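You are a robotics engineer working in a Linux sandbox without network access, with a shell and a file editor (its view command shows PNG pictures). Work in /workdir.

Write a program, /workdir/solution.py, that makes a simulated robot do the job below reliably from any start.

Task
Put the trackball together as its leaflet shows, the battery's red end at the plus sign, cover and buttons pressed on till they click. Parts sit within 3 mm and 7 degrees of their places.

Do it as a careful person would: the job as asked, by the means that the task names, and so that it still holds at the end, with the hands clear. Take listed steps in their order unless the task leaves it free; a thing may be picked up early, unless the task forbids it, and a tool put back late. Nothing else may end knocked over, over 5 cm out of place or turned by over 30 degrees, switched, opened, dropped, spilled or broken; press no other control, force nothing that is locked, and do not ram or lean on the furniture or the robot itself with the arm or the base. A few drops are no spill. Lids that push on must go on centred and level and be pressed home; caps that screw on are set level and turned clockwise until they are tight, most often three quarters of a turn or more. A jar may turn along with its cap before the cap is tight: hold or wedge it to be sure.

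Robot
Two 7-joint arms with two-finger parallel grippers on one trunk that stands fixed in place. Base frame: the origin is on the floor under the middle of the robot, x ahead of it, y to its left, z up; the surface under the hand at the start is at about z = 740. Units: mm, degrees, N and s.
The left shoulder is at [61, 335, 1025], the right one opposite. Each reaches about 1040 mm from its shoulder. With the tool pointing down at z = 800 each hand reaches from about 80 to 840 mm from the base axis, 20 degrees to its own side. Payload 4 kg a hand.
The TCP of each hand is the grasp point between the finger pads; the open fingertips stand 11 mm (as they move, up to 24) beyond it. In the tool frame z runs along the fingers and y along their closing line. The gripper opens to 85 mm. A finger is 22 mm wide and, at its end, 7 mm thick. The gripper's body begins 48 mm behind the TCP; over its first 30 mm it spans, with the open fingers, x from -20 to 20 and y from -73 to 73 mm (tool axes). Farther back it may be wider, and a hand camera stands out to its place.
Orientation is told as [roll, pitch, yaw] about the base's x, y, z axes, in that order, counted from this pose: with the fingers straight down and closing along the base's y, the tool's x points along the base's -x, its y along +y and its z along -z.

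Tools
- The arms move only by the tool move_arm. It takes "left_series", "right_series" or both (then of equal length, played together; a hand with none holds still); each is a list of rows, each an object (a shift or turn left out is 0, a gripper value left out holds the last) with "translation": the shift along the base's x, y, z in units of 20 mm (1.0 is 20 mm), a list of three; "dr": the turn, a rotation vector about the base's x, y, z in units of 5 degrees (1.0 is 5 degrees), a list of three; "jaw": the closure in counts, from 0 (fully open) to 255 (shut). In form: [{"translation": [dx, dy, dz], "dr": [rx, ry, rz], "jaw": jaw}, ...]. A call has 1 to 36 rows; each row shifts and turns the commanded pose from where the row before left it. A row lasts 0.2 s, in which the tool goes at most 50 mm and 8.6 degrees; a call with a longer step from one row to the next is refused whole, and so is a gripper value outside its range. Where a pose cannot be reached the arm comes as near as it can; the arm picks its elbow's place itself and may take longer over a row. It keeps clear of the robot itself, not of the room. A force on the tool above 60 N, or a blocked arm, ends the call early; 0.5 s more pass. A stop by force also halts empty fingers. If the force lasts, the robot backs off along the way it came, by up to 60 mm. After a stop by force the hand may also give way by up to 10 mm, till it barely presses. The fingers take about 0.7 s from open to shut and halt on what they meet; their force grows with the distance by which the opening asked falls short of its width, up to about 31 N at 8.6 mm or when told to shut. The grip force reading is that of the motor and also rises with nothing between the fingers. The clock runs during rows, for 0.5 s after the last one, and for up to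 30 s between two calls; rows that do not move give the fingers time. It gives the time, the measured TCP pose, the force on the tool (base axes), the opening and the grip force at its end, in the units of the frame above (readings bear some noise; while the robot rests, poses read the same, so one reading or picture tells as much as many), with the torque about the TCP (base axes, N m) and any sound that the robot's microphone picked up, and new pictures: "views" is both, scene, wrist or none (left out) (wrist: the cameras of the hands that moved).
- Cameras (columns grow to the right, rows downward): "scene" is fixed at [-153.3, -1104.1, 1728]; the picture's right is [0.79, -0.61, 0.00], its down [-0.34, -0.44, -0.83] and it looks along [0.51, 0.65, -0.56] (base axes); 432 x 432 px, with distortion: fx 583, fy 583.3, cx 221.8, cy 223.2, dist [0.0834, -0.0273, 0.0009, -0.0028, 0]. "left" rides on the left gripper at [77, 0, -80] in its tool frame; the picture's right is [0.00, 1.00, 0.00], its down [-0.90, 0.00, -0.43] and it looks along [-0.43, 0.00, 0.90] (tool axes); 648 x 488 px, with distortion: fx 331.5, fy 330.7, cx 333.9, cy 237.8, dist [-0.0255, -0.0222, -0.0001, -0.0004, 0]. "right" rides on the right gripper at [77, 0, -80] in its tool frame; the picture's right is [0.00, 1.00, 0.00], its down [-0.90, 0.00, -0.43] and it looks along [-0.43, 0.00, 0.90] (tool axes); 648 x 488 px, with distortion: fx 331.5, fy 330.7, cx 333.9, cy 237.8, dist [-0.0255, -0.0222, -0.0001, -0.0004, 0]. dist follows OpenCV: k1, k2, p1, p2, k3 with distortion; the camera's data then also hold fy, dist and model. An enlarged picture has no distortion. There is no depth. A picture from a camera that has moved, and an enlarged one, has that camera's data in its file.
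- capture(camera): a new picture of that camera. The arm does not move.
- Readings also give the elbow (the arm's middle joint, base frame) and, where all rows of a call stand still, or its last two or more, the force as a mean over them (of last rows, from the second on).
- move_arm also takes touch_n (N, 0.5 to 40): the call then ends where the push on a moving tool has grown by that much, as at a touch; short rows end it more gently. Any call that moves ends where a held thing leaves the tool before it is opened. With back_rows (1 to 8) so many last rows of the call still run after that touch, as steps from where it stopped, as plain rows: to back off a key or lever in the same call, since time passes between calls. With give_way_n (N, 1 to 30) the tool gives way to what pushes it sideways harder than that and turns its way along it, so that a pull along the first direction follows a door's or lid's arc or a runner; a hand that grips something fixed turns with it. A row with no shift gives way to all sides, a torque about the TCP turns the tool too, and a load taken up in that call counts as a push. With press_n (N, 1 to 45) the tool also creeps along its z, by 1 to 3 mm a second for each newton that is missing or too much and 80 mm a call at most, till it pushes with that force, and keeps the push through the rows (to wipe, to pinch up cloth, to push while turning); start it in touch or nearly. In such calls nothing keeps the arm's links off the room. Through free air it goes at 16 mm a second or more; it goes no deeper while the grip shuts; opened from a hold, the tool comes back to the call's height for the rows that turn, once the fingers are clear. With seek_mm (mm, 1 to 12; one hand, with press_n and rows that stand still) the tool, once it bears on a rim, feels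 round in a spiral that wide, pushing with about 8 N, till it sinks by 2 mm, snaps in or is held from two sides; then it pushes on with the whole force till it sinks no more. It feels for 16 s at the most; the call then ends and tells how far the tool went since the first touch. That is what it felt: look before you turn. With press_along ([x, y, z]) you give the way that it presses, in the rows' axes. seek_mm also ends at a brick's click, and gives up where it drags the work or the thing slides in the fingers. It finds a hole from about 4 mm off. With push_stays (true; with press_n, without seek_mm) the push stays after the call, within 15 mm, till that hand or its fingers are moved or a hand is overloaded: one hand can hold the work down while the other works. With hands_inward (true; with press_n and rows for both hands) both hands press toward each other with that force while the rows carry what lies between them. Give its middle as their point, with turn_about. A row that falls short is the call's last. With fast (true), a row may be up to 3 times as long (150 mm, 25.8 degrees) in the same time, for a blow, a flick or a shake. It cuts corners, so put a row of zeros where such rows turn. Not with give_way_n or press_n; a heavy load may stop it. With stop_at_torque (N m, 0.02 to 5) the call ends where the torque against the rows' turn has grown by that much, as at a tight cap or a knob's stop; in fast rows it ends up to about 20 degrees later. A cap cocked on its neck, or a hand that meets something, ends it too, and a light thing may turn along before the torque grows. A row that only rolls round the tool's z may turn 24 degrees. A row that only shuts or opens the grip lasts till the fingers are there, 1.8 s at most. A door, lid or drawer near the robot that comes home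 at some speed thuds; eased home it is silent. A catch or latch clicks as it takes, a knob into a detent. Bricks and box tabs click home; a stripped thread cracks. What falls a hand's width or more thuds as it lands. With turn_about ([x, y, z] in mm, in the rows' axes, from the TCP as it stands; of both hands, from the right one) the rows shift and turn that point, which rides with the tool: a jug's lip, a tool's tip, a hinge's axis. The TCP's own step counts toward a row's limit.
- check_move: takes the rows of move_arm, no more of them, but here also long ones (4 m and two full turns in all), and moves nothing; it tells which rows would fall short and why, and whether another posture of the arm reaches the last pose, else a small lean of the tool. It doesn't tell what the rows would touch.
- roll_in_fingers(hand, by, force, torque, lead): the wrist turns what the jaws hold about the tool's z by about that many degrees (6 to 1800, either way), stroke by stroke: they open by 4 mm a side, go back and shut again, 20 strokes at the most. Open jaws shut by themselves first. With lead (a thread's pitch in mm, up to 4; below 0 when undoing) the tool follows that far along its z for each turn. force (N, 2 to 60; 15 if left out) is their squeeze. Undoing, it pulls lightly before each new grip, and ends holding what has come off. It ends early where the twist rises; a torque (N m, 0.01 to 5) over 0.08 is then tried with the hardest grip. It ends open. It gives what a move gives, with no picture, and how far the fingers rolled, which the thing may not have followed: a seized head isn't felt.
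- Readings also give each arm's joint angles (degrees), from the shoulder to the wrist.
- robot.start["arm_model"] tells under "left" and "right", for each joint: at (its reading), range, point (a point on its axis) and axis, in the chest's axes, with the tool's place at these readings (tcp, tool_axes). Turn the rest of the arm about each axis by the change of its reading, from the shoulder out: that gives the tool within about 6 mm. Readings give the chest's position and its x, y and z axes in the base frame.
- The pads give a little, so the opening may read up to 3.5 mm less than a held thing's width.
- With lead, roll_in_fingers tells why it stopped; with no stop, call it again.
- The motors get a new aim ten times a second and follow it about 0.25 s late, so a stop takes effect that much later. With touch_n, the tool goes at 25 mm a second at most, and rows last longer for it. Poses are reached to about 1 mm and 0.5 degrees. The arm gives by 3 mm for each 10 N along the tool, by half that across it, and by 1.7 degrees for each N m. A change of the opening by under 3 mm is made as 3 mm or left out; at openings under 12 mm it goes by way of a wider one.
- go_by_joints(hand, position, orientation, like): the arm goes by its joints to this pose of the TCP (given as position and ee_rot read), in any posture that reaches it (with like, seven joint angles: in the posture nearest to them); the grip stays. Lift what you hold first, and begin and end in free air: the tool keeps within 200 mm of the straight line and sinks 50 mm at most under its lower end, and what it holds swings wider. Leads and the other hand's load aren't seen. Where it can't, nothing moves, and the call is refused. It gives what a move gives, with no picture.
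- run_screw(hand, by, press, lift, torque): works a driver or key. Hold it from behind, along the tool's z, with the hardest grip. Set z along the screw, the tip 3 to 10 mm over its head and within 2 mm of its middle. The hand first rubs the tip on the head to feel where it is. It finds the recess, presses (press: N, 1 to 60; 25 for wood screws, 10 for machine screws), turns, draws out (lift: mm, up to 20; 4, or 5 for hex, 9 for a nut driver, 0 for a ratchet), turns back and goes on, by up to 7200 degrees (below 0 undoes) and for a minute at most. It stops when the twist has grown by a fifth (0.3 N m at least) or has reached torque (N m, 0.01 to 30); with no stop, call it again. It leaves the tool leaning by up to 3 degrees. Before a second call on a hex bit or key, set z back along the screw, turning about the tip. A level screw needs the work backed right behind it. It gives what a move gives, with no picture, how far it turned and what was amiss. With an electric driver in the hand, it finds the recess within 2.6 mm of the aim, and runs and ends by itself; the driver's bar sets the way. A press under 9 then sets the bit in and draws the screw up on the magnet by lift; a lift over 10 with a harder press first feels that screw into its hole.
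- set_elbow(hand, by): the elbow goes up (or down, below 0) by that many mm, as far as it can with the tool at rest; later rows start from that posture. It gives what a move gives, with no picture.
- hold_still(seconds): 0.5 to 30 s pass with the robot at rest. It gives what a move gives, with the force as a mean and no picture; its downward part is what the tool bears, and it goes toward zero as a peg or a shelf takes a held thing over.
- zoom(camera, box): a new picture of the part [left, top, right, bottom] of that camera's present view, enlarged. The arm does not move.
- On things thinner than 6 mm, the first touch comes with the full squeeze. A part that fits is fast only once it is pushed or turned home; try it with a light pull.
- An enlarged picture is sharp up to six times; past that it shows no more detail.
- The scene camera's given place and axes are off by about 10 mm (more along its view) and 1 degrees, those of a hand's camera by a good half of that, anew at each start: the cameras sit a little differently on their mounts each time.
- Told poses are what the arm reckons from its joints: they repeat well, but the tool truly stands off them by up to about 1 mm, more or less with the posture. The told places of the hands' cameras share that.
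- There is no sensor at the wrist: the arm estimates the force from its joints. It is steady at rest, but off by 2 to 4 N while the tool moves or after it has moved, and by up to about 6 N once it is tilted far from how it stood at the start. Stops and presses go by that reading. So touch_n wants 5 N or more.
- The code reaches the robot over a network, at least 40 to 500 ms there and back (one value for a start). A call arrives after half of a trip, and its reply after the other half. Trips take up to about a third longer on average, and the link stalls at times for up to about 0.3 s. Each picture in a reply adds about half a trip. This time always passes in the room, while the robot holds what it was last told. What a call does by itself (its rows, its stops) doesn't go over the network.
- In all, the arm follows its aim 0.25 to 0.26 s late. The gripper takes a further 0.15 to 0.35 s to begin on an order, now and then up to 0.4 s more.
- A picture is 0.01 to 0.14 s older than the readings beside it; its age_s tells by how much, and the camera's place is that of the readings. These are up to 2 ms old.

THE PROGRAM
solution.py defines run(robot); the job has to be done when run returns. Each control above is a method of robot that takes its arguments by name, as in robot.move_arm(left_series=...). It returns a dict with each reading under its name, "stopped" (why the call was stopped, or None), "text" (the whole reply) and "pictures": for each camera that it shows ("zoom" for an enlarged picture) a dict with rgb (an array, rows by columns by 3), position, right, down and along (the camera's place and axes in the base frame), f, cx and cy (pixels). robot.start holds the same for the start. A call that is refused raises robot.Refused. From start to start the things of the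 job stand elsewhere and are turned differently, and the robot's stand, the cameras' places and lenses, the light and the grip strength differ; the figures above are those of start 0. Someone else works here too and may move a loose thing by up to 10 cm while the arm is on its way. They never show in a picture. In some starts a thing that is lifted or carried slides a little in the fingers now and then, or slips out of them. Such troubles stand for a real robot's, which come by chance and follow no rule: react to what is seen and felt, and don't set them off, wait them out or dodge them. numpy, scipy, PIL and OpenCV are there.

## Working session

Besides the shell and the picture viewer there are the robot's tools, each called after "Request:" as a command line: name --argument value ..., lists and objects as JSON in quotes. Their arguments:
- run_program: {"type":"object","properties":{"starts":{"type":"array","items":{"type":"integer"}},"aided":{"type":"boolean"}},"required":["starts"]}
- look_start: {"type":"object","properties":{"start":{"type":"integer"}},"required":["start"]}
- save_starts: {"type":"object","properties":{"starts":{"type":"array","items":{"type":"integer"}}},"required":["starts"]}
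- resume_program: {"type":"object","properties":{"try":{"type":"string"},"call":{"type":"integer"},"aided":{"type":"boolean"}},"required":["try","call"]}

Start 0 reads:
clock: 0.0
left_position: [538.0, 78.0, 1021.2]
left_ee_rot: [0.0, 0.0, 0.1]
left_ft_force: [0.0, 0.0, 0.0]
left_wrist_torque: [0.0, 0.0, 0.0]
left_grip_width: 85.2
left_grip_force: 0.1
left_joint angles: [14.1, 35.7, -26.8, 64.8, 15.4, 82.8, 141.6]
left_elbow: [297.0, 277.1, 1368.0]
right_position: [519.0, -351.7, 978.3]
right_ee_rot: [0.0, 0.0, 0.1]
right_ft_force: [0.0, 0.0, 0.0]
right_wrist_torque: [0.0, 0.0, 0.0]
right_grip_width: 85.2
right_grip_force: 0.1
right_joint angles: [39.6, 38.4, 73.2, 90.7, -37.2, 79.1, -142.4]
right_elbow: [271.0, -168.1, 1351.0]
chest position: [-0.1, 0.0, 1024.8]
chest axes: [[1.0, 0.0004, 0.0], [-0.0004, 1.0, 0.0], [0.0, 0.0, 1.0]]
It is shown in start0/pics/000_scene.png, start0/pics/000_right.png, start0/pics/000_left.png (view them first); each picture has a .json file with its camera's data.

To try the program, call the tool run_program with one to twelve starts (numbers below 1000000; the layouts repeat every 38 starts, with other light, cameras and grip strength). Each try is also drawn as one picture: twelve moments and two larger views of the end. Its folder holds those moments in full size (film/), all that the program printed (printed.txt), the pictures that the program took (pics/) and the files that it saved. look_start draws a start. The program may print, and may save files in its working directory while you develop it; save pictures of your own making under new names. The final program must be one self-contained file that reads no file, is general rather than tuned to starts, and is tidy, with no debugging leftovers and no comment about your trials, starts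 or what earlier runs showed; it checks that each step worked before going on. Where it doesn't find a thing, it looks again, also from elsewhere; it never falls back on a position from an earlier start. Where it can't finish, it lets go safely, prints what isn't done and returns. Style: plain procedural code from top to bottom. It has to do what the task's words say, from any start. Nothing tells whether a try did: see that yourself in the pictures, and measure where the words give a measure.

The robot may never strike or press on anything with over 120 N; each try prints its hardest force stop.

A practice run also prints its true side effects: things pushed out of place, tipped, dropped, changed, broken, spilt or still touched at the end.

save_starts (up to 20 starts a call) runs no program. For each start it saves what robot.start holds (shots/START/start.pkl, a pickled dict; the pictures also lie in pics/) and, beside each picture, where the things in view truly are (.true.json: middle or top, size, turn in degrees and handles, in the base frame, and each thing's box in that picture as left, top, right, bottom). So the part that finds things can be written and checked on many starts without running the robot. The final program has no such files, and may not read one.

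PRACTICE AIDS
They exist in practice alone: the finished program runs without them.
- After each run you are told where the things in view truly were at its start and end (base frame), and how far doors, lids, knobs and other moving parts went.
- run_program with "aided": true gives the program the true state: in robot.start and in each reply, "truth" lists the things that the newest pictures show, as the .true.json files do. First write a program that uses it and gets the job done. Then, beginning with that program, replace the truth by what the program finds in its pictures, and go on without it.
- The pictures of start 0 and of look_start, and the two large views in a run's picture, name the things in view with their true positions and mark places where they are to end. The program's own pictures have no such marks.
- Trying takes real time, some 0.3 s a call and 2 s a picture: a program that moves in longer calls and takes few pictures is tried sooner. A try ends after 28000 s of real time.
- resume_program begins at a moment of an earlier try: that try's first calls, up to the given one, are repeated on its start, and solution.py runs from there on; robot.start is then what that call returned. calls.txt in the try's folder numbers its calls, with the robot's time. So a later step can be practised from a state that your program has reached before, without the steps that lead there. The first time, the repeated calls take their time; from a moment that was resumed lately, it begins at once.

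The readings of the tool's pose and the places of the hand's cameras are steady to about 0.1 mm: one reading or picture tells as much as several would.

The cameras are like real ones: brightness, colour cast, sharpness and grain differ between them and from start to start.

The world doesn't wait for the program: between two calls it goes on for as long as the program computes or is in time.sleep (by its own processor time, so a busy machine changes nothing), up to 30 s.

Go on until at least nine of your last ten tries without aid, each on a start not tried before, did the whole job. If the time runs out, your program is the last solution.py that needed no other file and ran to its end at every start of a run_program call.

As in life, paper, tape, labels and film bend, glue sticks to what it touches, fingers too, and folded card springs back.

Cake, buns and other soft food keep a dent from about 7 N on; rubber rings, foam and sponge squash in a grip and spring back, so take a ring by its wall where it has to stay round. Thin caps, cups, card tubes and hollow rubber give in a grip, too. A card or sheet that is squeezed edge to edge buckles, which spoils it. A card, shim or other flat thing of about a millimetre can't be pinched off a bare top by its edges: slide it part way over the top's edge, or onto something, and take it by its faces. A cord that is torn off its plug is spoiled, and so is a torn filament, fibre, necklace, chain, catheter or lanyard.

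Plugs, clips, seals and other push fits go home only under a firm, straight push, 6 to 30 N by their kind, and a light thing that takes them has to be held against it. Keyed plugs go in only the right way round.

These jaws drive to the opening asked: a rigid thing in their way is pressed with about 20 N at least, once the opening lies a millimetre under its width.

```bash
cd /workdir; ls -laR . | head -50; cat start0/pics/*.json; nproc; free -g
```

```text
.:
total 16
drwxr-xr-x  4 agent agent 4096 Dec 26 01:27 .
drwxr-xr-x 22 root  root  4096 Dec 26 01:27 ..
drwxr-xr-x  2 agent agent 4096 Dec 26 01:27 pics
drwxr-xr-x  3 agent agent 4096 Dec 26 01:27 start0

./pics:
total 8
drwxr-xr-x 2 agent agent 4096 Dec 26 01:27 .
drwxr-xr-x 4 agent agent 4096 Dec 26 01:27 ..

./start0:
total 12
drwxr-xr-x 3 agent agent 4096 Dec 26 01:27 .
drwxr-xr-x 4 agent agent 4096 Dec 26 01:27 ..
drwxr-xr-x 2 agent agent 4096 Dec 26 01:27 pics

./start0/pics:
total 1116
drwxr-xr-x 2 agent agent   4096 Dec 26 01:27 .
drwxr-xr-x 3 agent agent   4096 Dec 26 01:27 ..
-rw-r--r-- 1 agent agent    273 Jan  1  1970 000_left.json
-rw-r--r-- 1 agent agent 387544 Jan  1  1970 000_left.png
-rw-r--r-- 1 agent agent    275 Jan  1  1970 000_right.json
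-rw-r--r-- 1 agent agent 443669 Jan  1  1970 000_right.png
-rw-r--r-- 1 agent agent    278 Jan  1  1970 000_scene.json
-rw-r--r-- 1 agent agent 285098 Jan  1  1970 000_scene.png
{"position": [459.6, 78.8, 1099.7], "right": [-0.0013, 1.0, 0.0008], "down": [0.9029, 0.0008, 0.4298], "along": [0.4298, 0.0013, -0.9029], "f": 331.5, "cx": 333.9, "cy": 237.8, "fy": 330.7, "dist": [-0.0255, -0.0222, -0.0001, -0.0004, 0], "model": "radial", "age_s": 0.029}{"position": [443.1, -351.2, 1058.7], "right": [-0.0014, 1.0, 0.0007], "down": [0.9026, 0.0011, 0.4305], "along": [0.4305, 0.0012, -0.9026], "f": 331.5, "cx": 333.9, "cy": 237.8, "fy": 330.7, "dist": [-0.0255, -0.0222, -0.0001, -0.0004, 0], "model": "radial", "age_s": 0.032}{"position": [-153.3, -1104.1, 1728.0], "right": [0.7898, -0.6133, 0.0], "down": [-0.3441, -0.4432, -0.8277], "along": [0.5077, 0.6538, -0.5611], "f": 583.0, "cx": 221.8, "cy": 223.2, "fy": 583.3, "dist": [0.0834, -0.0273, 0.0009, -0.0028, 0], "model": "radial", "age_s": 0.052}2
               total        used        free      shared  buff/cache   available
Mem:               3           0           3           0           0           3
Swap:              0           0           0
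```

View /workdir/start0/pics/000_scene.png

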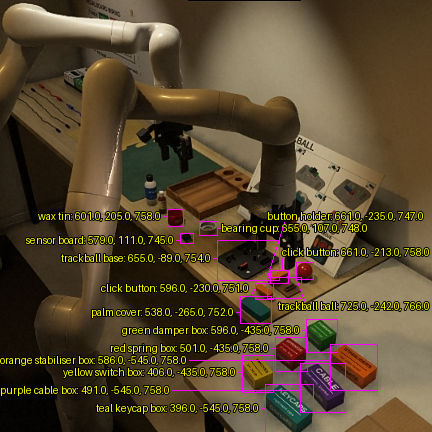

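View /workdir/start0/pics/000_right.png

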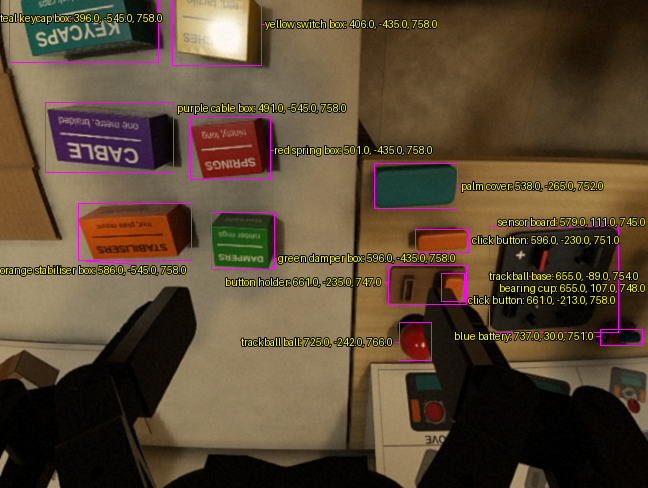

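View /workdir/start0/pics/000_left.png

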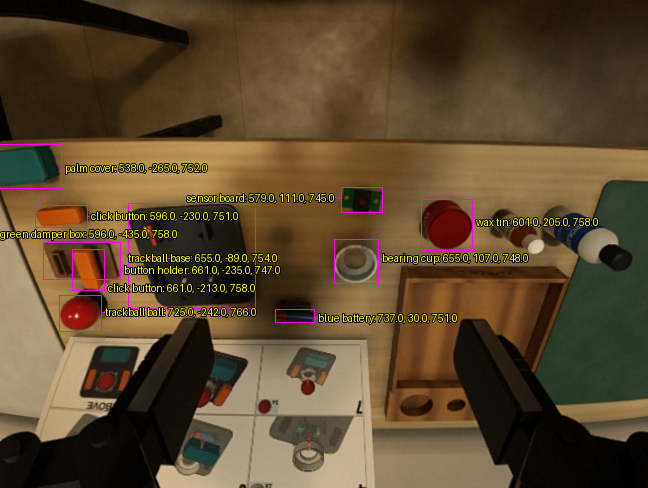

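Request:
save_starts --starts '[0,1,2,3,4,5,6,7,8,9,10,11,12,13,14,15,16,17,18,19]'

```text
shots/0: start.pkl, pics/000_scene.true.json, pics/000_right.true.json, pics/000_left.true.json
shots/1: start.pkl, pics/000_scene.true.json, pics/000_right.true.json, pics/000_left.true.json
shots/2: start.pkl, pics/000_scene.true.json, pics/000_right.true.json, pics/000_left.true.json
shots/3: start.pkl, pics/000_scene.true.json, pics/000_right.true.json, pics/000_left.true.json
shots/4: start.pkl, pics/000_scene.true.json, pics/000_right.true.json, pics/000_left.true.json
shots/5: start.pkl, pics/000_scene.true.json, pics/000_right.true.json, pics/000_left.true.json
shots/6: start.pkl, pics/000_scene.true.json, pics/000_right.true.json, pics/000_left.true.json
shots/7: start.pkl, pics/000_scene.true.json, pics/000_right.true.json, pics/000_left.true.json
shots/8: start.pkl, pics/000_scene.true.json, pics/000_right.true.json, pics/000_left.true.json
shots/9: start.pkl, pics/000_scene.true.json, pics/000_right.true.json, pics/000_left.true.json
shots/10: start.pkl, pics/000_scene.true.json, pics/000_right.true.json, pics/000_left.true.json
shots/11: start.pkl, pics/000_scene.true.json, pics/000_right.true.json, pics/000_left.true.json
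shots/12: start.pkl, pics/000_scene.true.json, pics/000_right.true.json, pics/000_left.true.json
shots/13: start.pkl, pics/000_scene.true.json, pics/000_right.true.json, pics/000_left.true.json
shots/14: start.pkl, pics/000_scene.true.json, pics/000_right.true.json, pics/000_left.true.json
shots/15: start.pkl, pics/000_scene.true.json, pics/000_right.true.json, pics/000_left.true.json
shots/16: start.pkl, pics/000_scene.true.json, pics/000_right.true.json, pics/000_left.true.json
shots/17: start.pkl, pics/000_scene.true.json, pics/000_right.true.json, pics/000_left.true.json
shots/18: start.pkl, pics/000_scene.true.json, pics/000_right.true.json, pics/000_left.true.json
shots/19: start.pkl, pics/000_scene.true.json, pics/000_right.true.json, pics/000_left.true.json
```

Request:
look_start --start 1

```text
clock: 0.0
left_position: [536.9, 86.5, 979.2]
left_ee_rot: [0.1, 0.0, 0.1]
left_ft_force: [0.0, 0.0, 0.0]
left_wrist_torque: [0.0, 0.0, 0.0]
left_grip_width: 85.3
left_grip_force: 0.0
left_joint angles: [11.7, 36.8, -28.6, 71.5, 17.2, 75.9, 140.3]
left_elbow: [305.8, 285.1, 1363.9]
right_position: [554.7, -292.7, 981.5]
right_ee_rot: [0.1, 0.0, 0.0]
right_ft_force: [0.0, 0.0, 0.0]
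right_wrist_torque: [0.0, 0.0, 0.0]
right_grip_width: 85.3
right_grip_force: 0.1
right_joint angles: [-28.2, 41.6, -61.4, 79.7, 36.3, 79.7, 146.8]
right_elbow: [297.9, -468.0, 1343.1]
chest position: [-0.0, -0.0, 1024.9]
chest axes: [[1.0, 0.0, 0.0], [0.0, 1.0, 0.0], [0.0, 0.0, 1.0]]
pictures: runs/002_start1/pics/000_scene.png, runs/002_start1/pics/000_right.png, runs/002_start1/pics/000_left.png
```

```bash
cd /workdir; ls shots/0 shots/0/pics; cat shots/0/pics/000_left.true.json; echo; cat shots/0/pics/000_scene.true.json; echo; python3 -c "
import pickle
d=pickle.load(open('shots/0/start.pkl','rb'))
for k,v in d.items():
    if k=='pictures':
        for c,p in v.items():
            print(c,{a:(b.shape if hasattr(b,'shape') and b.size>10 else b) for a,b in p.items()})
    else: print(k,repr(v))
"; python3 -c "import cv2,scipy,numpy,sys;print(cv2.__version__,scipy.__version__,numpy.__version__,sys.version)"; pip list 2>/dev/null
```

```text
shots/0:
pics
start.pkl

shots/0/pics:
000_left.json
000_left.png
000_left.true.json
000_right.json
000_right.png
000_right.true.json
000_scene.json
000_scene.png
000_scene.true.json
{"time_s": 0.0, "things": [{"name": "trackball base", "centre": [655.0, -89.0, 754.0], "size": [128.0, 136.0, 29.0], "yaw": -86.0, "tilt": 0, "foot_top_z": [740.0, 769.0], "box": [128, 203, 255, 308]}, {"name": "sensor board", "centre": [579.0, 111.0, 745.0], "size": [44.0, 24.0, 10.0], "yaw": -96.0, "tilt": 0, "foot_top_z": [740.0, 750.0], "box": [341, 187, 382, 212]}, {"name": "blue battery", "centre": [737.0, 30.0, 751.0], "size": [50.0, 14.0, 14.0], "yaw": -95.0, "tilt": 0, "foot_top_z": [744.0, 758.0], "box": [275, 309, 314, 322]}, {"name": "bearing cup", "centre": [655.0, 107.0, 748.0], "size": [52.0, 52.0, 16.0], "yaw": -82.0, "tilt": 0, "foot_top_z":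 [740.0, 756.0], "box": [334, 239, 378, 283]}, {"name": "trackball ball", "centre": [725.0, -242.0, 766.0], "size": [44.0, 44.0, 44.0], "yaw": -92.0, "tilt": 0, "foot_top_z": [744.0, 788.0], "box": [59, 295, 101, 331]}, {"name": "palm cover", "centre": [538.0, -265.0, 752.0], "size": [78.0, 38.0, 24.0], "yaw": -86.0, "tilt": 0, "foot_top_z": [740.0, 764.0], "box": [-23, 144, 61, 188]}, {"name": "click button", "centre": [661.0, -213.0, 758.0], "size": [20.0, 52.0, 22.0], "yaw": -90.0, "tilt": 0, "foot_top_z": [747.0, 769.0], "box": [72, 249, 104, 290]}, {"name": "click button", "centre": [596.0, -230.0, 751.0], "size": [20.0, 52.0, 22.0], "yaw": 5.0, "tilt": 0, "foot_top_z": [740.0, 762.0], "box": [35, 205, 87, 227]}, {"name": "red spring box", "centre": [501.0, -435.0, 758.0], "size": [55.0, 45.0, 36.0], "yaw": -85.0, "tilt": 0, "foot_top_z": [740.0, 776.0]}, {"name": "green damper box", "centre": [596.0, -435.0, 758.0], "size": [55.0, 45.0, 36.0], "yaw": -93.0, "tilt": 0, "foot_top_z": [740.0, 776.0], "box": [-60, 196, -44, 238]}, {"name": "yellow switch box", "centre": [406.0, -435.0, 758.0], "size": [55.0, 45.0, 36.0], "yaw": -98.0, "tilt": 0, "foot_top_z": [740.0, 776.0]}, {"name": "purple cable box", "centre": [491.0, -545.0, 758.0], "size": [90.0, 45.0, 36.0], "yaw": -96.0, "tilt": 0, "foot_top_z": [740.0, 776.0]}, {"name": "button holder", "centre": [661.0, -235.0, 747.0], "size": [85.0, 50.0, 15.0], "yaw": -90.0, "tilt": 0, "foot_top_z": [740.0, 755.0], "box": [43, 242, 120, 279]}, {"name": "wax tin", "centre": [601.0, 205.0, 758.0], "size": [48.0, 48.0, 36.0], "yaw": -90.0, "tilt": 0, "foot_top_z": [740.0, 776.0], "box": [421, 199, 472, 250]}, {"name": "orange stabiliser box", "centre": [586.0, -545.0, 758.0], "size": [90.0, 45.0, 36.0], "yaw": -87.0, "tilt": 0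, "foot_top_z": [740.0, 776.0]}, {"name": "teal keycap box", "centre": [396.0, -545.0, 758.0], "size": [90.0, 45.0, 36.0], "yaw": -86.0, "tilt": 0, "foot_top_z": [740.0, 776.0]}]}
{"time_s": 0.0, "things": [{"name": "trackball base", "centre": [655.0, -89.0, 754.0], "size": [128.0, 136.0, 29.0], "yaw": -86.0, "tilt": 0, "foot_top_z": [740.0, 769.0], "box": [217, 240, 279, 280]}, {"name": "sensor board", "centre": [579.0, 111.0, 745.0], "size": [44.0, 24.0, 10.0], "yaw": -96.0, "tilt": 0, "foot_top_z": [740.0, 750.0], "box": [180, 233, 193, 243]}, {"name": "blue battery", "centre": [737.0, 30.0, 751.0], "size": [50.0, 14.0, 14.0], "yaw": -95.0, "tilt": 0, "foot_top_z": [744.0, 758.0]}, {"name": "bearing cup", "centre": [655.0, 107.0, 748.0], "size": [52.0, 52.0, 16.0], "yaw": -82.0, "tilt": 0, "foot_top_z": [740.0, 756.0], "box": [199, 221, 217, 235]}, {"name": "trackball ball", "centre": [725.0, -242.0, 766.0], "size": [44.0, 44.0, 44.0], "yaw": -92.0, "tilt": 0, "foot_top_z": [744.0, 788.0], "box": [296, 262, 313, 279]}, {"name": "palm cover", "centre": [538.0, -265.0, 752.0], "size": [78.0, 38.0, 24.0], "yaw": -86.0, "tilt": 0, "foot_top_z": [740.0, 764.0], "box": [240, 296, 271, 323]}, {"name": "click button", "centre": [661.0, -213.0, 758.0], "size": [20.0, 52.0, 22.0], "yaw": -90.0, "tilt": 0, "foot_top_z": [747.0, 769.0], "box": [270, 270, 288, 283]}, {"name": "click button", "centre": [596.0, -230.0, 751.0], "size": [20.0, 52.0, 22.0], "yaw": 5.0, "tilt": 0, "foot_top_z": [740.0, 762.0], "box": [255, 283, 273, 299]}, {"name": "red spring box", "centre": [501.0, -435.0, 758.0], "size": [55.0, 45.0, 36.0], "yaw": -85.0, "tilt": 0, "foot_top_z": [740.0, 776.0], "box": [275, 337, 307, 371]}, {"name": "green damper box", "centre": [596.0, -435.0, 758.0], "size": [55.0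, 45.0, 36.0], "yaw": -93.0, "tilt": 0, "foot_top_z": [740.0, 776.0], "box": [306, 319, 337, 352]}, {"name": "yellow switch box", "centre": [406.0, -435.0, 758.0], "size": [55.0, 45.0, 36.0], "yaw": -98.0, "tilt": 0, "foot_top_z": [740.0, 776.0], "box": [242, 355, 273, 392]}, {"name": "purple cable box", "centre": [491.0, -545.0, 758.0], "size": [90.0, 45.0, 36.0], "yaw": -96.0, "tilt": 0, "foot_top_z": [740.0, 776.0], "box": [300, 363, 345, 412]}, {"name": "button holder", "centre": [661.0, -235.0, 747.0], "size": [85.0, 50.0, 15.0], "yaw": -90.0, "tilt": 0, "foot_top_z": [740.0, 755.0], "box": [267, 277, 301, 298]}, {"name": "wax tin", "centre": [601.0, 205.0, 758.0], "size": [48.0, 48.0, 36.0], "yaw": -90.0, "tilt": 0, "foot_top_z": [740.0, 776.0], "box": [167, 209, 183, 226]}, {"name": "orange stabiliser box", "centre": [586.0, -545.0, 758.0], "size": [90.0, 45.0, 36.0], "yaw": -87.0, "tilt": 0, "foot_top_z": [740.0, 776.0], "box": [330, 344, 377, 390]}, {"name": "teal keycap box", "centre": [396.0, -545.0, 758.0], "size": [90.0, 45.0, 36.0], "yaw": -86.0, "tilt": 0, "foot_top_z": [740.0, 776.0], "box": [265, 384, 313, 435]}]}
stopped None
text 'clock: 0.0\nleft_position: [538.0, 78.0, 1021.2]\nleft_ee_rot: [0.0, 0.0, 0.1]\nleft_ft_force: [0.0, 0.0, 0.0]\nleft_wrist_torque: [0.0, 0.0, 0.0]\nleft_grip_width: 85.2\nleft_grip_force: 0.1\nleft_joint angles: [14.1, 35.7, -26.8, 64.8, 15.4, 82.8, 141.6]\nleft_elbow: [297.0, 277.1, 1368.0]\nright_position: [519.0, -351.7, 978.3]\nright_ee_rot: [0.0, 0.0, 0.1]\nright_ft_force: [0.0, 0.0, 0.0]\nright_wrist_torque: [0.0, 0.0, 0.0]\nright_grip_width: 85.2\nright_grip_force: 0.1\nright_joint angles: [39.6, 38.4, 73.2, 90.7, -37.2, 79.1, -142.4]\nright_elbow: [271.0, -168.1, 1351.0]\nchest position: [-0.1, 0.0, 1024.8]\nchest axes: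 [[1.0, 0.0004, 0.0], [-0.0004, 1.0, 0.0], [0.0, 0.0, 1.0]]'
clock 0.0
left_position [538.0, 78.0, 1021.2]
left_ee_rot [0.0, 0.0, 0.1]
left_ft_force [0.0, 0.0, 0.0]
left_wrist_torque [0.0, 0.0, 0.0]
left_grip_width 85.2
left_grip_force 0.1
left_joint angles [14.1, 35.7, -26.8, 64.8, 15.4, 82.8, 141.6]
left_elbow [297.0, 277.1, 1368.0]
right_position [519.0, -351.7, 978.3]
right_ee_rot [0.0, 0.0, 0.1]
right_ft_force [0.0, 0.0, 0.0]
right_wrist_torque [0.0, 0.0, 0.0]
right_grip_width 85.2
right_grip_force 0.1
right_joint angles [39.6, 38.4, 73.2, 90.7, -37.2, 79.1, -142.4]
right_elbow [271.0, -168.1, 1351.0]
chest position [-0.1, 0.0, 1024.8]
chest axes [[1.0, 0.0004, 0.0], [-0.0004, 1.0, 0.0], [0.0, 0.0, 1.0]]
scene {'position': array([ -153.3, -1104.1,  1728. ]), 'right': array([ 0.7898, -0.6133,  0.    ]), 'down': array([-0.3441, -0.4432, -0.8277]), 'along': array([ 0.5077,  0.6538, -0.5611]), 'f': 583.0, 'cx': 221.8, 'cy': 223.2, 'fy': 583.3, 'dist': array([ 0.0834, -0.0273,  0.0009, -0.0028,  0.    ]), 'model': 'radial', 'age_s': 0.052, 'rgb': (432, 432, 3)}
right {'position': array([ 443.1, -351.2, 1058.7]), 'right': array([-1.4e-03,  1.0e+00,  7.0e-04]), 'down': array([0.9026, 0.0011, 0.4305]), 'along': array([ 0.4305,  0.0012, -0.9026]), 'f': 331.5, 'cx': 333.9, 'cy': 237.8, 'fy': 330.7, 'dist': array([-0.0255, -0.0222, -0.0001, -0.0004,  0.    ]), 'model': 'radial', 'age_s': 0.032, 'rgb': (488, 648, 3)}
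left {'position': array([ 459.6,   78.8, 1099.7]), 'right': array([-1.3e-03,  1.0e+00,  8.0e-04]), 'down': array([9.029e-01, 8.000e-04, 4.298e-01]), 'along': array([ 0.4298,  0.0013, -0.9029]), 'f': 331.5, 'cx': 333.9, 'cy': 237.8, 'fy': 330.7, 'dist': array([-0.0255, -0.0222, -0.0001, -0.0004,  0.    ]), 'model': 'radial', 'age_s': 0.029, 'rgb': (488, 648, 3)}
arm_model {'left': {'at': [14.09, 35.69, -26.82, 64.78, 15.38, 82.83, 141.57], 'range': [[-175.0, 175.0], [-126.0, 126.0], [-175.0, 175.0], [2.0, 145.0], [-175.0, 175.0], [-117.0, 117.0], [-175.0, 175.0]], 'point': [[60.0, 330.0, -128.4], [61.3, 335.2, 0.0], [181.9, 311.5, 170.9], [297.3, 276.7, 343.4], [455.7, 143.3, 319.1], [538.0, 77.9, 305.8], [537.9, 77.8, 138.4]], 'axis': [[0.0, 0.0, -1.0], [0.2435, 0.9699, 0.0], [0.5658, -0.1421, 0.8122], [0.5727, 0.7763, -0.2632], [0.7777, -0.6161, -0.1249], [0.621, 0.7839, 0.0], [0.0, 0.0, -1.0]], 'slides': [False, False, False, False, False, False, False], 'tcp': [537.9, 77.8, -3.7], 'tool_axes': [[-1.0, -0.0008, 0.0], [-0.0008, 1.0, 0.0], [0.0, 0.0, -1.0]]}, 'right': {'at': [39.57, 38.36, 73.22, 90.7, -37.24, 79.08, -142.37], 'range': [[-175.0, 175.0], [-126.0, 126.0], [-175.0, 175.0], [2.0, 145.0], [-175.0, 175.0], [-117.0, 117.0], [-175.0, 175.0]], 'point': [[60.0, -330.0, -128.4], [63.4, -334.1, 0.0], [168.1, -255.9, 165.0], [271.3, -168.2, 326.1], [436.1, -288.5, 283.0], [518.7, -351.8, 263.0], [518.9, -351.7, 95.6]], 'axis': [[0.0, 0.0, 1.0], [-0.637, 0.7709, 0.0], [-0.4784, -0.3954, -0.7841], [0.3948, 0.7008, -0.5942], [-0.7785, 0.5986, 0.1888], [0.6096, 0.7927, 0.0], [-0.0006, 0.0004, 1.0]], 'slides': [False, False, False, False, False, False, False], 'tcp': [519.0, -351.8, -46.5], 'tool_axes': [[-1.0, -0.0012, -0.0006], [-0.0012, 1.0, -0.0004], [0.0006, -0.0004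, -1.0]]}}
4.12.0 1.16.1 2.3.5 3.13.15 (main, Aug  5 2026, 12:25:43) [GCC 15.3.0]
```

View /workdir/runs/002_start1/pics/000_left.png

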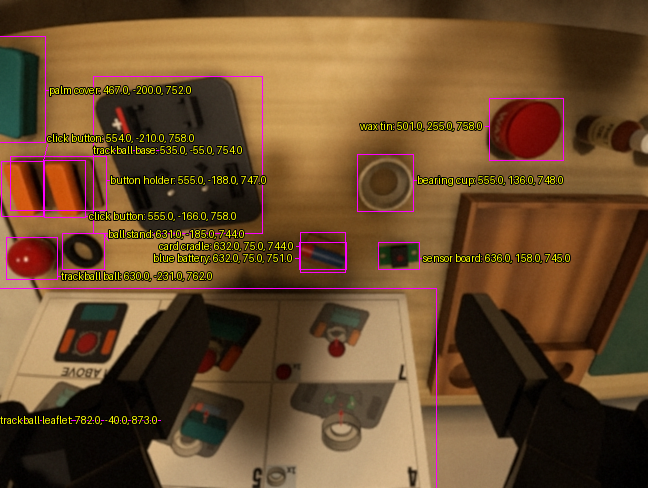

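View /workdir/runs/002_start1/pics/000_scene.png

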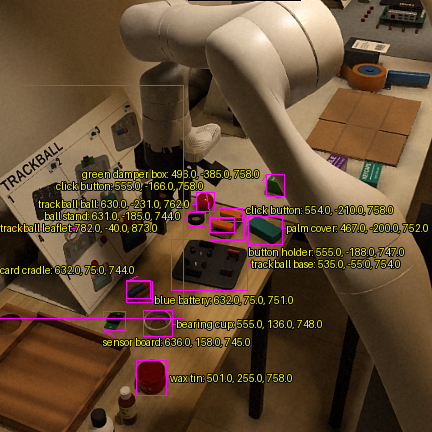

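Request:
save_starts --starts '[20,21,22,23,24,25,26,27,28,29,30,31,32,33,34,35,36,37,38,39]'

```text
shots/20: start.pkl, pics/000_scene.true.json, pics/000_right.true.json, pics/000_left.true.json
shots/21: start.pkl, pics/000_scene.true.json, pics/000_right.true.json, pics/000_left.true.json
shots/22: start.pkl, pics/000_scene.true.json, pics/000_right.true.json, pics/000_left.true.json
shots/23: start.pkl, pics/000_scene.true.json, pics/000_right.true.json, pics/000_left.true.json
shots/24: start.pkl, pics/000_scene.true.json, pics/000_right.true.json, pics/000_left.true.json
shots/25: start.pkl, pics/000_scene.true.json, pics/000_right.true.json, pics/000_left.true.json
shots/26: start.pkl, pics/000_scene.true.json, pics/000_right.true.json, pics/000_left.true.json
shots/27: start.pkl, pics/000_scene.true.json, pics/000_right.true.json, pics/000_left.true.json
shots/28: start.pkl, pics/000_scene.true.json, pics/000_right.true.json, pics/000_left.true.json
shots/29: start.pkl, pics/000_scene.true.json, pics/000_right.true.json, pics/000_left.true.json
shots/30: start.pkl, pics/000_scene.true.json, pics/000_right.true.json, pics/000_left.true.json
shots/31: start.pkl, pics/000_scene.true.json, pics/000_right.true.json, pics/000_left.true.json
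shots/32: start.pkl, pics/000_scene.true.json, pics/000_right.true.json, pics/000_left.true.json
shots/33: start.pkl, pics/000_scene.true.json, pics/000_right.true.json, pics/000_left.true.json
shots/34: start.pkl, pics/000_scene.true.json, pics/000_right.true.json, pics/000_left.true.json
shots/35: start.pkl, pics/000_scene.true.json, pics/000_right.true.json, pics/000_left.true.json
shots/36: start.pkl, pics/000_scene.true.json, pics/000_right.true.json, pics/000_left.true.json
shots/37: start.pkl, pics/000_scene.true.json, pics/000_right.true.json, pics/000_left.true.json
shots/38: start.pkl, pics/000_scene.true.json, pics/000_right.true.json, pics/000_left.true.json
shots/39: start.pkl, pics/000_scene.true.json, pics/000_right.true.json, pics/000_left.true.json
```

```bash
cd /workdir; mkdir -p dev; cat > dev/tab.py <<'E'
import json,pickle,glob,sys
for s in range(40):
    th={}
    for c in ['scene','left','right']:
        try: t=json.load(open(f'shots/{s}/pics/000_{c}.true.json'))['things']
        except Exception as e: continue
        for o in t: th[(o['name'],tuple(o['centre']))]=o
    d=pickle.load(open(f'shots/{s}/start.pkl','rb'))
    print('==',s,d['left_position'],d['right_position'],d['pictures']['scene']['position'])
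    for k in sorted(th):
        o=th[k]
        if 'box' in o['name']: continue
        print('   ',o['name'],[int(v) for v in o['centre']],[int(v) for v in o['size']],int(o['yaw']),o['tilt'],[int(v) for v in o['foot_top_z']], {a:b for a,b in o.items() if a not in('name','centre','size','yaw','tilt','foot_top_z','box')} or '')
E
python3 dev/tab.py | head -130
```

```text
== 0 [538.0, 78.0, 1021.2] [519.0, -351.7, 978.3] [ -153.3 -1104.1  1728. ]
    bearing cup [655, 107, 748] [52, 52, 16] -82 0 [740, 756] 
    blue battery [737, 30, 751] [50, 14, 14] -95 0 [744, 758] 
    button holder [661, -235, 747] [85, 50, 15] -90 0 [740, 755] 
    click button [596, -230, 751] [20, 52, 22] 5 0 [740, 762] 
    click button [661, -213, 758] [20, 52, 22] -90 0 [747, 769] 
    palm cover [538, -265, 752] [78, 38, 24] -86 0 [740, 764] 
    sensor board [579, 111, 745] [44, 24, 10] -96 0 [740, 750] 
    trackball ball [725, -242, 766] [44, 44, 44] -92 0 [744, 788] 
    trackball base [655, -89, 754] [128, 136, 29] -86 0 [740, 769] 
    wax tin [601, 205, 758] [48, 48, 36] -90 0 [740, 776] 
== 1 [536.9, 86.5, 979.2] [554.7, -292.7, 981.5] [ 141.5  772.3 1575.7]
    ball stand [631, -185, 744] [40, 40, 8] -90 0 [740, 748] 
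    bearing cup [555, 136, 748] [52, 52, 16] 15 0 [740, 756] 
    blue battery [632, 75, 751] [50, 14, 14] -111 0 [744, 758] 
    button holder [555, -188, 747] [85, 50, 15] -92 0 [740, 755] 
    card cradle [632, 75, 744] [40, 32, 8] -111 0 [740, 748] 
    click button [554, -210, 758] [20, 52, 22] -92 0 [747, 769] 
    click button [555, -166, 758] [20, 52, 22] -92 0 [747, 769] 
    palm cover [467, -200, 752] [78, 38, 24] -19 0 [740, 764] 
    sensor board [636, 158, 745] [44, 24, 10] -83 0 [740, 750] 
    trackball ball [630, -231, 762] [44, 44, 44] -30 0 [740, 784] 
    trackball base [535, -55, 754] [128, 136, 29] -83 0 [740, 769] 
    trackball leaflet [782, -40, 873] [420, 193, 265] -90 0 [740, 1005] 
    wax tin [501, 255, 758] [48, 48, 36] -90 0 [740, 776] 
== 2 [508.5, 191.3, 999.3] [503.4, -204.8, 1052.9] [ 276.    -5.7 1612.8]
    bearing cup [536, 205, 748] [52, 52, 16] 121 0 [740, 756] 
    blue battery [647, 125, 751] [50, 14, 14] -68 0 [744, 758] 
    button holder [614, -133, 747] [85, 50, 15] -90 0 [740, 755] 
    card cradle [647, 125, 744] [40, 32, 8] -68 0 [740, 748] 
    click button [614, -155, 758] [20, 52, 22] -90 0 [747, 769] 
    click button [614, -111, 758] [20, 52, 22] -90 0 [747, 769] 
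    oil bottle [551, 378, 778] [26, 26, 76] -90 0 [740, 816] 
    palm cover [529, -132, 752] [78, 38, 24] -83 0 [740, 764] 
    polish bottle [551, 445, 793] [36, 36, 106] -90 0 [740, 846] 
    sensor board [575, 114, 745] [44, 24, 10] -121 0 [740, 750] 
    trackball ball [681, -199, 762] [44, 44, 44] 100 74 [734, 790] 
    trackball base [625, 0, 754] [128, 136, 29] -84 0 [740, 769] 
    wax tin [551, 305, 758] [48, 48, 36] -90 0 [740, 776] 
== 3 [448.5, 100.9, 1059.4] [560.2, -322.9, 983.5] [ 140.  -481.9 1447. ]
    ball stand [630, -252, 744] [40, 40, 8] -87 0 [740, 748] 
    bearing cup [548, 44, 748] [52, 52, 16] 176 0 [740, 756] 
    blue battery [594, 114, 747] [50, 14, 14] 146 0 [740, 754] 
    button holder [521, -247, 747] [85, 50, 15] -102 0 [740, 755] 
    click button [517, -268, 758] [20, 52, 22] -102 0 [747, 769] 
    click button [526, -225, 758] [20, 52, 22] -102 0 [747, 769] 
    oil bottle [501, 278, 778] [26, 26, 76] -90 0 [740, 816] 
    palm cover [453, -208, 752] [78, 38, 24] -88 0 [740, 764] 
    sensor board [479, 101, 745] [44, 24, 10] 26 0 [740, 750] 
    trackball ball [630, -252, 766] [44, 44, 44] -87 0 [744, 788] 
    trackball base [578, -74, 754] [128, 136, 29] -82 0 [740, 769] 
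    trackball leaflet [770, -94, 873] [420, 193, 265] -90 0 [740, 1005] 
    wax tin [501, 205, 758] [48, 48, 36] -90 0 [740, 776] 
== 4 [518.0, 163.4, 978.3] [485.3, -244.8, 1037.1] [ 284.7  -82.1 1637.7]
    bearing cup [500, 225, 748] [52, 52, 16] 173 0 [740, 756] 
    blue battery [651, 111, 747] [50, 14, 14] 104 0 [740, 754] 
    card cradle [641, 200, 744] [40, 32, 8] -90 0 [740, 748] 
    click button [561, -107, 758] [20, 52, 22] -90 0 [747, 769] 
    click button [561, -63, 758] [20, 52, 22] -90 0 [747, 769] 
    palm cover [471, -96, 752] [78, 38, 24] -82 0 [740, 764] 
    sensor board [584, 216, 745] [44, 24, 10] -142 0 [740, 750] 
    trackball ball [630, -141, 762] [44, 44, 44] 59 0 [740, 784] 
    trackball base [535, 51, 754] [128, 136, 29] 84 0 [740, 769] 
    trackball leaflet [785, 52, 873] [420, 193, 265] -91 0 [740, 1005] 
    wax tin [501, 355, 758] [48, 48, 36] -90 0 [740, 776] 
== 5 [532.1, 332.2, 985.6] [451.6, -86.6, 1028.0] [ 237.5  320.4 1610.5]
    bearing cup [517, 334, 748] [52, 52, 16] 175 0 [740, 756] 
    blue battery [521, 269, 747] [50, 14, 14] -142 0 [740, 754] 
    button holder [569, -3, 747] [85, 50, 15] -92 0 [740, 755] 
    card cradle [641, 250, 744] [40, 32, 8] -90 0 [740, 748] 
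    click button [560, -45, 757] [20, 52, 22] -114 0 [746, 768] 
    click button [569, 19, 758] [20, 52, 22] -92 0 [747, 769] 
    oil bottle [501, 478, 778] [26, 26, 76] -90 0 [740, 816] 
    palm cover [483, -14, 752] [78, 38, 24] -83 0 [740, 764] 
    polish bottle [501, 545, 793] [36, 36, 106] -90 0 [740, 846] 
    sensor board [585, 314, 745] [44, 24, 10] 131 0 [740, 750] 
    trackball ball [641, -52, 766] [44, 44, 44] -73 0 [744, 788] 
    trackball base [545, 132, 754] [128, 136, 29] -98 0 [740, 769] 
    wax tin [501, 405, 758] [48, 48, 36] -90 0 [740, 776] 
== 6 [512.6, 361.6, 1053.2] [522.4, -149.4, 995.7] [-177.3  786.  1443.9]
    bearing cup [516, 307, 748] [52, 52, 16] 68 0 [740, 756] 
    blue battery [692, 137, 747] [50, 14, 14] -163 0 [740, 754] 
    button holder [613, -1, 747] [85, 50, 15] -80 0 [740, 755] 
    click button [603, -56, 754] [20, 52, 22] 7 19 [736, 773] 
    click button [609, 20, 758] [20, 52, 22] -80 0 [747, 769] 
    oil bottle [551, 478, 778] [26, 26, 76] -90 0 [740, 816] 
    palm cover [516, -13, 752] [78, 38, 24] 174 0 [740, 764] 
    sensor board [682, 322, 745] [44, 24, 10] -141 0 [740, 750] 
    trackball ball [686, 8, 766] [44, 44, 44] -97 0 [744, 788] 
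    trackball base [568, 170, 754] [128, 136, 29] 19 0 [740, 769] 
    wax tin [551, 405, 758] [48, 48, 36] -90 0 [740, 776] 
== 7 [517.2, 166.9, 1037.6] [488.9, -237.7, 1052.0] [ 430.6  548.3 1359.7]
    bearing cup [593, 180, 748] [52, 52, 16] 156 0 [740, 756] 
    blue battery [738, 155, 747] [50, 14, 14] -154 0 [740, 754] 
    button holder [657, -170, 747] [85, 50, 15] -92 0 [740, 755] 
    card cradle [741, 100, 744] [40, 32, 8] -90 0 [740, 748] 
    click button [656, -254, 751] [20, 52, 22] 43 0 [740, 762] 
    click button [658, -148, 758] [20, 52, 22] -92 0 [747, 769] 
    oil bottle [601, 328, 778] [26, 26, 76] -90 0 [740, 816] 
    palm cover [560, -183, 752] [78, 38, 24] -92 0 [740, 764] 
    polish bottle [601, 395, 793] [36, 36, 106] -90 0 [740, 846] 
    sensor board [615, 74, 745] [44, 24, 10] 175 0 [740, 750] 
    trackball ball [734, -222, 762] [44, 44, 44] -106 0 [740, 784] 
    trackball base [638, -34, 754] [128, 136, 29] -179 0 [740, 769] 
    wax tin [601, 255, 758] [48, 48, 36] -90 0 [740, 776] 
== 8 [519.6, 159.2, 988.8] [507.6, -193.5, 1025.5] [ 138.4 -313.3 1476. ]
    ball stand [626, -163, 744] [40, 40, 8] -95 0 [740, 748] 
    bearing cup [531, 199, 748] [52, 52, 16] 86 0 [740, 756] 
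    blue battery [625, 104, 747] [50, 14, 14] 8 0 [740, 754] 
    button holder [553, -141, 747] [85, 50, 15] -86 0 [740, 755] 
    card cradle [641, 150, 744] [40, 32, 8] -90 0 [740, 748] 
    click button [534, -100, 757] [20, 52, 22] -165 0 [746, 768] 
    click button [554, -163, 758] [20, 52, 22] -86 0 [747, 769] 
    oil bottle [501, 378, 778] [26, 26, 76] -90 0 [740, 816] 
    palm cover [459, -119, 752] [78, 38, 24] -52 0 [740, 764] 
    sensor board [620, 223, 745] [44, 24, 10] 28 0 [740, 750] 
    trackball ball [626, -163, 766] [44, 44, 44] -95 0 [744, 788] 
    trackball base [581, 10, 754] [128, 136, 29] -90 0 [740, 769] 
    trackball leaflet [781, -3, 873] [420, 193, 265] -90 0 [740, 1005] 
    wax tin [501, 305, 758] [48, 48, 36] -90 0 [740, 776] 
== 9 [429.7, 163.6, 1070.6] [499.9, -213.8, 1046.2] [ 217.1  503.  1436.7]
    bearing cup [616, 152, 748] [52, 52, 16] -175 0 [740, 756] 
    blue battery [690, 191, 751] [50, 14, 14] -119 0 [744, 758] 
    button holder [659, -144, 747] [85, 50, 15] -91 0 [740, 755] 
    click button [563, -94, 751] [20, 52, 22] -117 0 [740, 762] 
    click button [672, -183, 757] [20, 52, 22] 155 0 [746, 768] 
    palm cover [566, -205, 752] [78, 38, 24] -20 0 [740, 764] 
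    sensor board [599, 236, 745] [44, 24, 10] 111 0 [740, 750] 
    trackball ball [739, -189, 762] [44, 44, 44] 47 0 [740, 784] 
    trackball base [643, 32, 754] [128, 136, 29] -83 0 [740, 769] Traceback (most recent call last):
  File "/workdir/dev/tab.py", line 9, in <module>
    print('==',s,d['left_position'],d['right_position'],d['pictures']['scene']['position'])
    ~~~~~^^^^^^^^^^^^^^^^^^^^^^^^^^^^^^^^^^^^^^^^^^^^^^^^^^^^^^^^^^^^^^^^^^^^^^^^^^^^^^^^^^
BrokenPipeError: [Errno 32] Broken pipe
```

```bash
cd /workdir; cat > dev/tab.py <<'E'
import json,pickle,glob,sys
ab={'bearing cup':'cup','blue battery':'bat','button holder':'hold','click button':'btn','palm cover':'cov','sensor board':'sen','trackball ball':'ball','trackball base':'base','ball stand':'stand','card cradle':'crad','trackball leaflet':'leaf'}
for s in range(10,40):
    th={}
    for c in ['scene','left','right']:
        try: t=json.load(open(f'shots/{s}/pics/000_{c}.true.json'))['things']
        except Exception as e: continue
        for o in t: th[(o['name'],tuple(o['centre']))]=o
    out=[]
    for k in sorted(th):
        o=th[k]
        if o['name'] not in ab:
            if not any(w in o['name'] for w in ['box','bottle','tin']): out.append('??'+o['name'])
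            continue
        out.append('%s %d,%d,%d y%d%s'%(ab[o['name']],*o['centre'],o['yaw'],(' t%d'%o['tilt']) if o['tilt'] else ''))
    print(s,'|'.join(out))
E
python3 dev/tab.py
```

```text
10 cup 517,216,748 y-17|bat 632,205,747 y119|crad 691,200,744 y-90|btn 567,-49,750 y39 t90|btn 601,-143,750 y20 t90|cov 514,-162,752 y-125|sen 508,123,745 y138|ball 689,-53,766 y-73|base 630,95,754 y-92
11 cup 612,168,748 y12|bat 716,216,747 y-69|hold 647,-132,747 y-87|btn 646,-110,758 y-87|btn 649,-154,758 y-87|cov 560,-114,752 y-121|sen 560,54,745 y135|ball 727,-139,766 y-92|base 679,17,754 y-95
12 stand 635,-177,744 y-110|cup 466,164,748 y-99|bat 629,161,747 y90|hold 556,-191,747 y-96|btn 544,-232,757 y174|btn 558,-169,758 y-96|cov 470,-219,752 y-99|sen 535,138,745 y-136|ball 635,-177,766 y-110|base 543,-33,754 y127
13 cup 576,139,748 y-86|bat 683,178,747 y168|crad 741,200,744 y-90|btn 580,-3,751 y168|btn 643,-73,757 y76|cov 577,-147,752 y-139|sen 599,266,745 y42|ball 728,-108,766 y-96|base 703,41,754 y2
14 cup 575,128,748 y-85|bat 700,137,751 y-68|hold 656,-114,747 y-84|btn 653,-92,758 y-84|btn 658,-136,758 y-84|cov 569,-138,752 y-70|sen 683,202,745 y-5|ball 765,-49,762 y99 t137|base 666,14,754 y-87
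15 cup 571,284,748 y116|bat 705,276,747 y28|hold 636,-94,747 y-98|crad 741,200,744 y-90|btn 633,-116,758 y-98|btn 728,-31,751 y78|cov 578,-3,752 y180|sen 637,233,745 y-103|ball 734,-162,762 y38|base 593,115,754 y-169
16 stand 685,-116,744 y-85|cup 554,143,748 y-81|bat 652,127,747 y-24|hold 611,-135,747 y-90|btn 611,-157,758 y-90|btn 611,-113,758 y-90|cov 530,-195,752 y-59|sen 574,214,745 y137|ball 685,-116,766 y-85|base 608,0,754 y-90
17 cup 540,177,748 y80|bat 618,108,747 y150|btn 529,-105,751 y115|btn 578,-210,751 y170|cov 520,-208,752 y-98|sen 514,-4,745 y15|ball 689,-134,766 y-87|base 635,-3,754 y-91
18 stand 631,-85,744 y-90|cup 505,268,748 y166|bat 624,263,747 y69|hold 548,-97,747 y-86|btn 527,-136,757 y19|btn 546,-75,758 y-86|cov 473,-133,752 y87|sen 570,219,745 y-87|ball 638,-153,762 y40|base 546,61,754 y-65
19 cup 459,-168,748 y104|bat 550,159,747 y-42|hold 547,-162,747 y-90|crad 641,100,744 y-90|btn 547,-140,758 y-90|btn 570,-257,751 y-61|cov 479,-255,752 y6|sen 440,-34,745 y4|ball 648,-94,762 y176 t105|base 560,-18,754 y-99
20 stand 681,-135,744 y-90|cup 528,192,748 y91|bat 671,161,751 y-119|hold 611,-135,747 y-90|crad 671,161,744 y-119|btn 549,-146,751 y2|btn 678,-104,751 y90|cov 512,-61,752 y-79|sen 518,60,745 y13|ball 684,-191,762 y68|base 637,15,754 y-91
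21 stand 681,-235,744 y-90|cup 588,8,748 y-17|bat 674,42,751 y-106|hold 611,-235,747 y-90|btn 611,-257,758 y-90|btn 611,-213,758 y-90|cov 520,-291,752 y-55|sen 525,72,745 y-9|ball 683,-291,762 y-144|base 632,-109,754 y-87
22 cup 595,302,748 y-170|bat 689,307,747 y-16|hold 605,-31,747 y-87|crad 691,250,744 y-90|btn 601,36,750 y97 t90|btn 606,-53,758 y-87|cov 524,-27,752 y56|sen 521,72,745 y-97|ball 692,8,762 y-87|base 647,140,754 y-91
23 stand 631,-185,744 y-90|cup 469,182,748 y10|bat 551,158,747 y57|hold 561,-185,747 y-90|crad 641,100,744 y-90|btn 561,-207,758 y-90|btn 561,-163,758 y-90|cov 494,-164,752 y-96|sen 435,-155,745 y-74|ball 636,-136,762 y-45|base 566,-14,754 y-1
24 cup 662,73,748 y-97|bat 738,125,747 y172|hold 619,-233,747 y-93|crad 741,50,744 y-90|btn 620,-191,757 y-47|btn 629,-310,751 y-9|cov 549,-296,752 y77|sen 572,123,745 y118|ball 736,-292,762 y-3|base 628,-59,754 y82
25 cup 538,168,748 y-141|bat 724,213,751 y-91|hold 651,-73,747 y-100|btn 639,-161,751 y-2|btn 655,-51,758 y-100|cov 549,-46,752 y73|sen 669,266,745 y-64|ball 731,-39,762 y6|base 692,77,754 y-97
26 cup 540,275,748 y143|bat 690,203,751 y-93|hold 661,-65,747 y-91|crad 690,203,744 y-93|btn 661,-43,758 y-91|btn 675,-134,751 y104|cov 574,-102,752 y-111|sen 627,226,745 y8|ball 708,-7,762 y-33 t146|base 679,73,754 y-82
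27 cup 467,137,748 y122|bat 634,263,751 y-89|hold 557,-36,747 y-80|crad 634,263,744 y-89|btn 553,-14,758 y-80|btn 561,-57,758 y-80|cov 468,-56,752 y41|sen 516,334,745 y-143|ball 634,-50,766 y-97|base 599,138,754 y-89
28 stand 649,-89,744 y-96|cup 454,93,748 y65|bat 535,278,747 y-69|hold 561,-85,747 y-90|btn 467,-7,751 y-88|btn 574,-149,751 y90|cov 478,-126,752 y138|sen 520,185,745 y-16|ball 649,-89,766 y-96|base 581,60,754 y-90
29 stand 631,-185,744 y-90|cup 575,171,748 y87|bat 561,108,747 y-23|hold 561,-185,747 y-90|crad 641,100,744 y-90|btn 561,-207,758 y-90|btn 561,-163,758 y-90|cov 480,-249,752 y-139|sen 493,-161,745 y-97|ball 632,-75,762 y-68|base 512,-6,754 y175
30 stand 631,-135,744 y-90|cup 566,207,748 y-19|bat 646,220,747 y-120|hold 559,-127,747 y-93|crad 641,150,744 y-90|btn 558,-149,758 y-93|btn 560,-105,758 y-93|cov 474,-137,752 y-47|sen 463,167,745 y145|ball 639,-183,762 y-158|base 541,16,754 y11
31 stand 624,-37,744 y-90|cup 506,292,748 y-111|bat 631,291,751 y-99|hold 524,-13,747 y-92|crad 631,291,744 y-99|btn 524,-35,758 y-92|btn 525,9,758 y-92|cov 543,-108,752 y175|sen 643,186,745 y62|ball 624,-37,766 y-90|base 523,126,754 y74
32 cup 617,89,748 y180|bat 755,173,747 y67|hold 670,-172,747 y-98|btn 673,-150,758 y-98|btn 683,-256,751 y-21|cov 579,-205,752 y-53|sen 555,1,745 y119|ball 744,-212,766 y-91|base 671,-45,754 y-88
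33 stand 733,-83,744 y-82|cup 678,161,748 y-95|bat 663,227,747 y-26|hold 663,-119,747 y-89|btn 561,-114,751 y-146|btn 662,-97,758 y-89|cov 577,-10,752 y107|sen 556,88,745 y71|ball 733,-83,766 y-82|base 701,48,754 y-90
34 stand 631,-185,744 y-90|cup 558,163,748 y-55|bat 597,72,751 y-84|hold 561,-185,747 y-90|btn 474,-87,751 y133|btn 598,-163,751 y-21|cov 475,-195,752 y93|sen 487,116,745 y-113|ball 640,-237,762 y-61|base 587,-37,754 y-91
35 cup 477,-1,748 y-169|bat 619,313,747 y-17|crad 641,250,744 y-90|btn 553,-12,757 y2|btn 555,-76,758 y-89|cov 447,-100,752 y-8|sen 525,309,745 y15|ball 630,-24,766 y-95|base 578,122,754 y-92
36 cup 561,68,748 y-51|bat 614,202,747 y-35|hold 648,-104,747 y-85|btn 563,-107,751 y6|btn 645,-82,758 y-85|cov 560,-24,752 y46|sen 553,179,745 y-70|ball 729,-49,766 y-89|base 698,90,754 y-90
37 cup 621,261,748 y99|bat 711,262,747 y164|btn 661,-63,758 y-90|btn 662,-151,751 y64|cov 576,-78,752 y-12|sen 556,282,745 y-98|ball 733,-105,766 y-85|base 653,67,754 y144
38 cup 655,107,748 y-82|bat 737,30,751 y-95|hold 661,-235,747 y-90|crad 737,30,744 y-95|btn 596,-230,751 y5|btn 661,-213,758 y-90|cov 538,-265,752 y-86|sen 579,111,745 y-96|ball 725,-242,766 y-92|base 655,-89,754 y-86
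39 cup 555,136,748 y15|bat 632,75,751 y-111|hold 555,-188,747 y-92|crad 632,75,744 y-111|btn 554,-210,758 y-92|btn 555,-166,758 y-92|cov 467,-200,752 y-19|sen 636,159,745 y-83|ball 630,-231,762 y-30|base 535,-55,754 y-83|leaf 782,-40,873 y-90
```

```bash
cd /workdir; cat > dev/mos.py <<'E'
import sys,cv2,numpy as np
def mosaic(files,cols,out,scale=1.0,labels=None):
    ims=[cv2.imread(f) if isinstance(f,str) else f for f in files]
    ims=[cv2.resize(i,None,fx=scale,fy=scale,interpolation=cv2.INTER_AREA if scale<1 else cv2.INTER_CUBIC) for i in ims]
    h=max(i.shape[0] for i in ims);w=max(i.shape[1] for i in ims)
    rows=(len(ims)+cols-1)//cols
    M=np.zeros((rows*h,cols*w,3),np.uint8)
    for k,i in enumerate(ims):
        if i.ndim==2: i=cv2.cvtColor(i,cv2.COLOR_GRAY2BGR)
        i=i.copy()
        if labels: cv2.putText(i,str(labels[k]),(4,16),0,0.55,(255,255,0),1,cv2.LINE_AA)
        M[k//cols*h:k//cols*h+i.shape[0],k%cols*w:k%cols*w+i.shape[1]]=i
    cv2.imwrite(out,M)
if __name__=='__main__':
    mosaic(sys.argv[4:],int(sys.argv[2]),sys.argv[1],float(sys.argv[3]),[f[-22:] for f in sys.argv[4:]])
E
python3 dev/mos.py /tmp/m.png 3 0.8 shots/{2,6,10,13,17,22,28,33,36}/pics/000_left.png
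cat > solution.py <<'E'
import numpy as np, cv2
def run(robot):
    r=robot.start
    p=np.array(r['left_position'])
    # look at leaflet with left hand
    tgt=np.array([560,-40,1010.])
    d=(tgt-p)/20/8
    r=robot.move_arm(left_series=[{'translation':list(d),'dr':[0,-30/5/8,0]}]*8, right_series=[{'translation':[-0.5,-0.6,0.3]}]*8,views='wrist')
    print(r['text'])
    r=robot.zoom(camera='left',box=[108,0,540,325]); print(r['text'])
    print({k:(v.shape if hasattr(v,'shape') and v.size>9 else v) for k,v in r['pictures']['zoom'].items()})
    for y in (60,200):
        for x in (100,240,380):
            r=robot.zoom(camera='left',box=[x,y,x+180,y+160])
E
```

```text
(no output)
```

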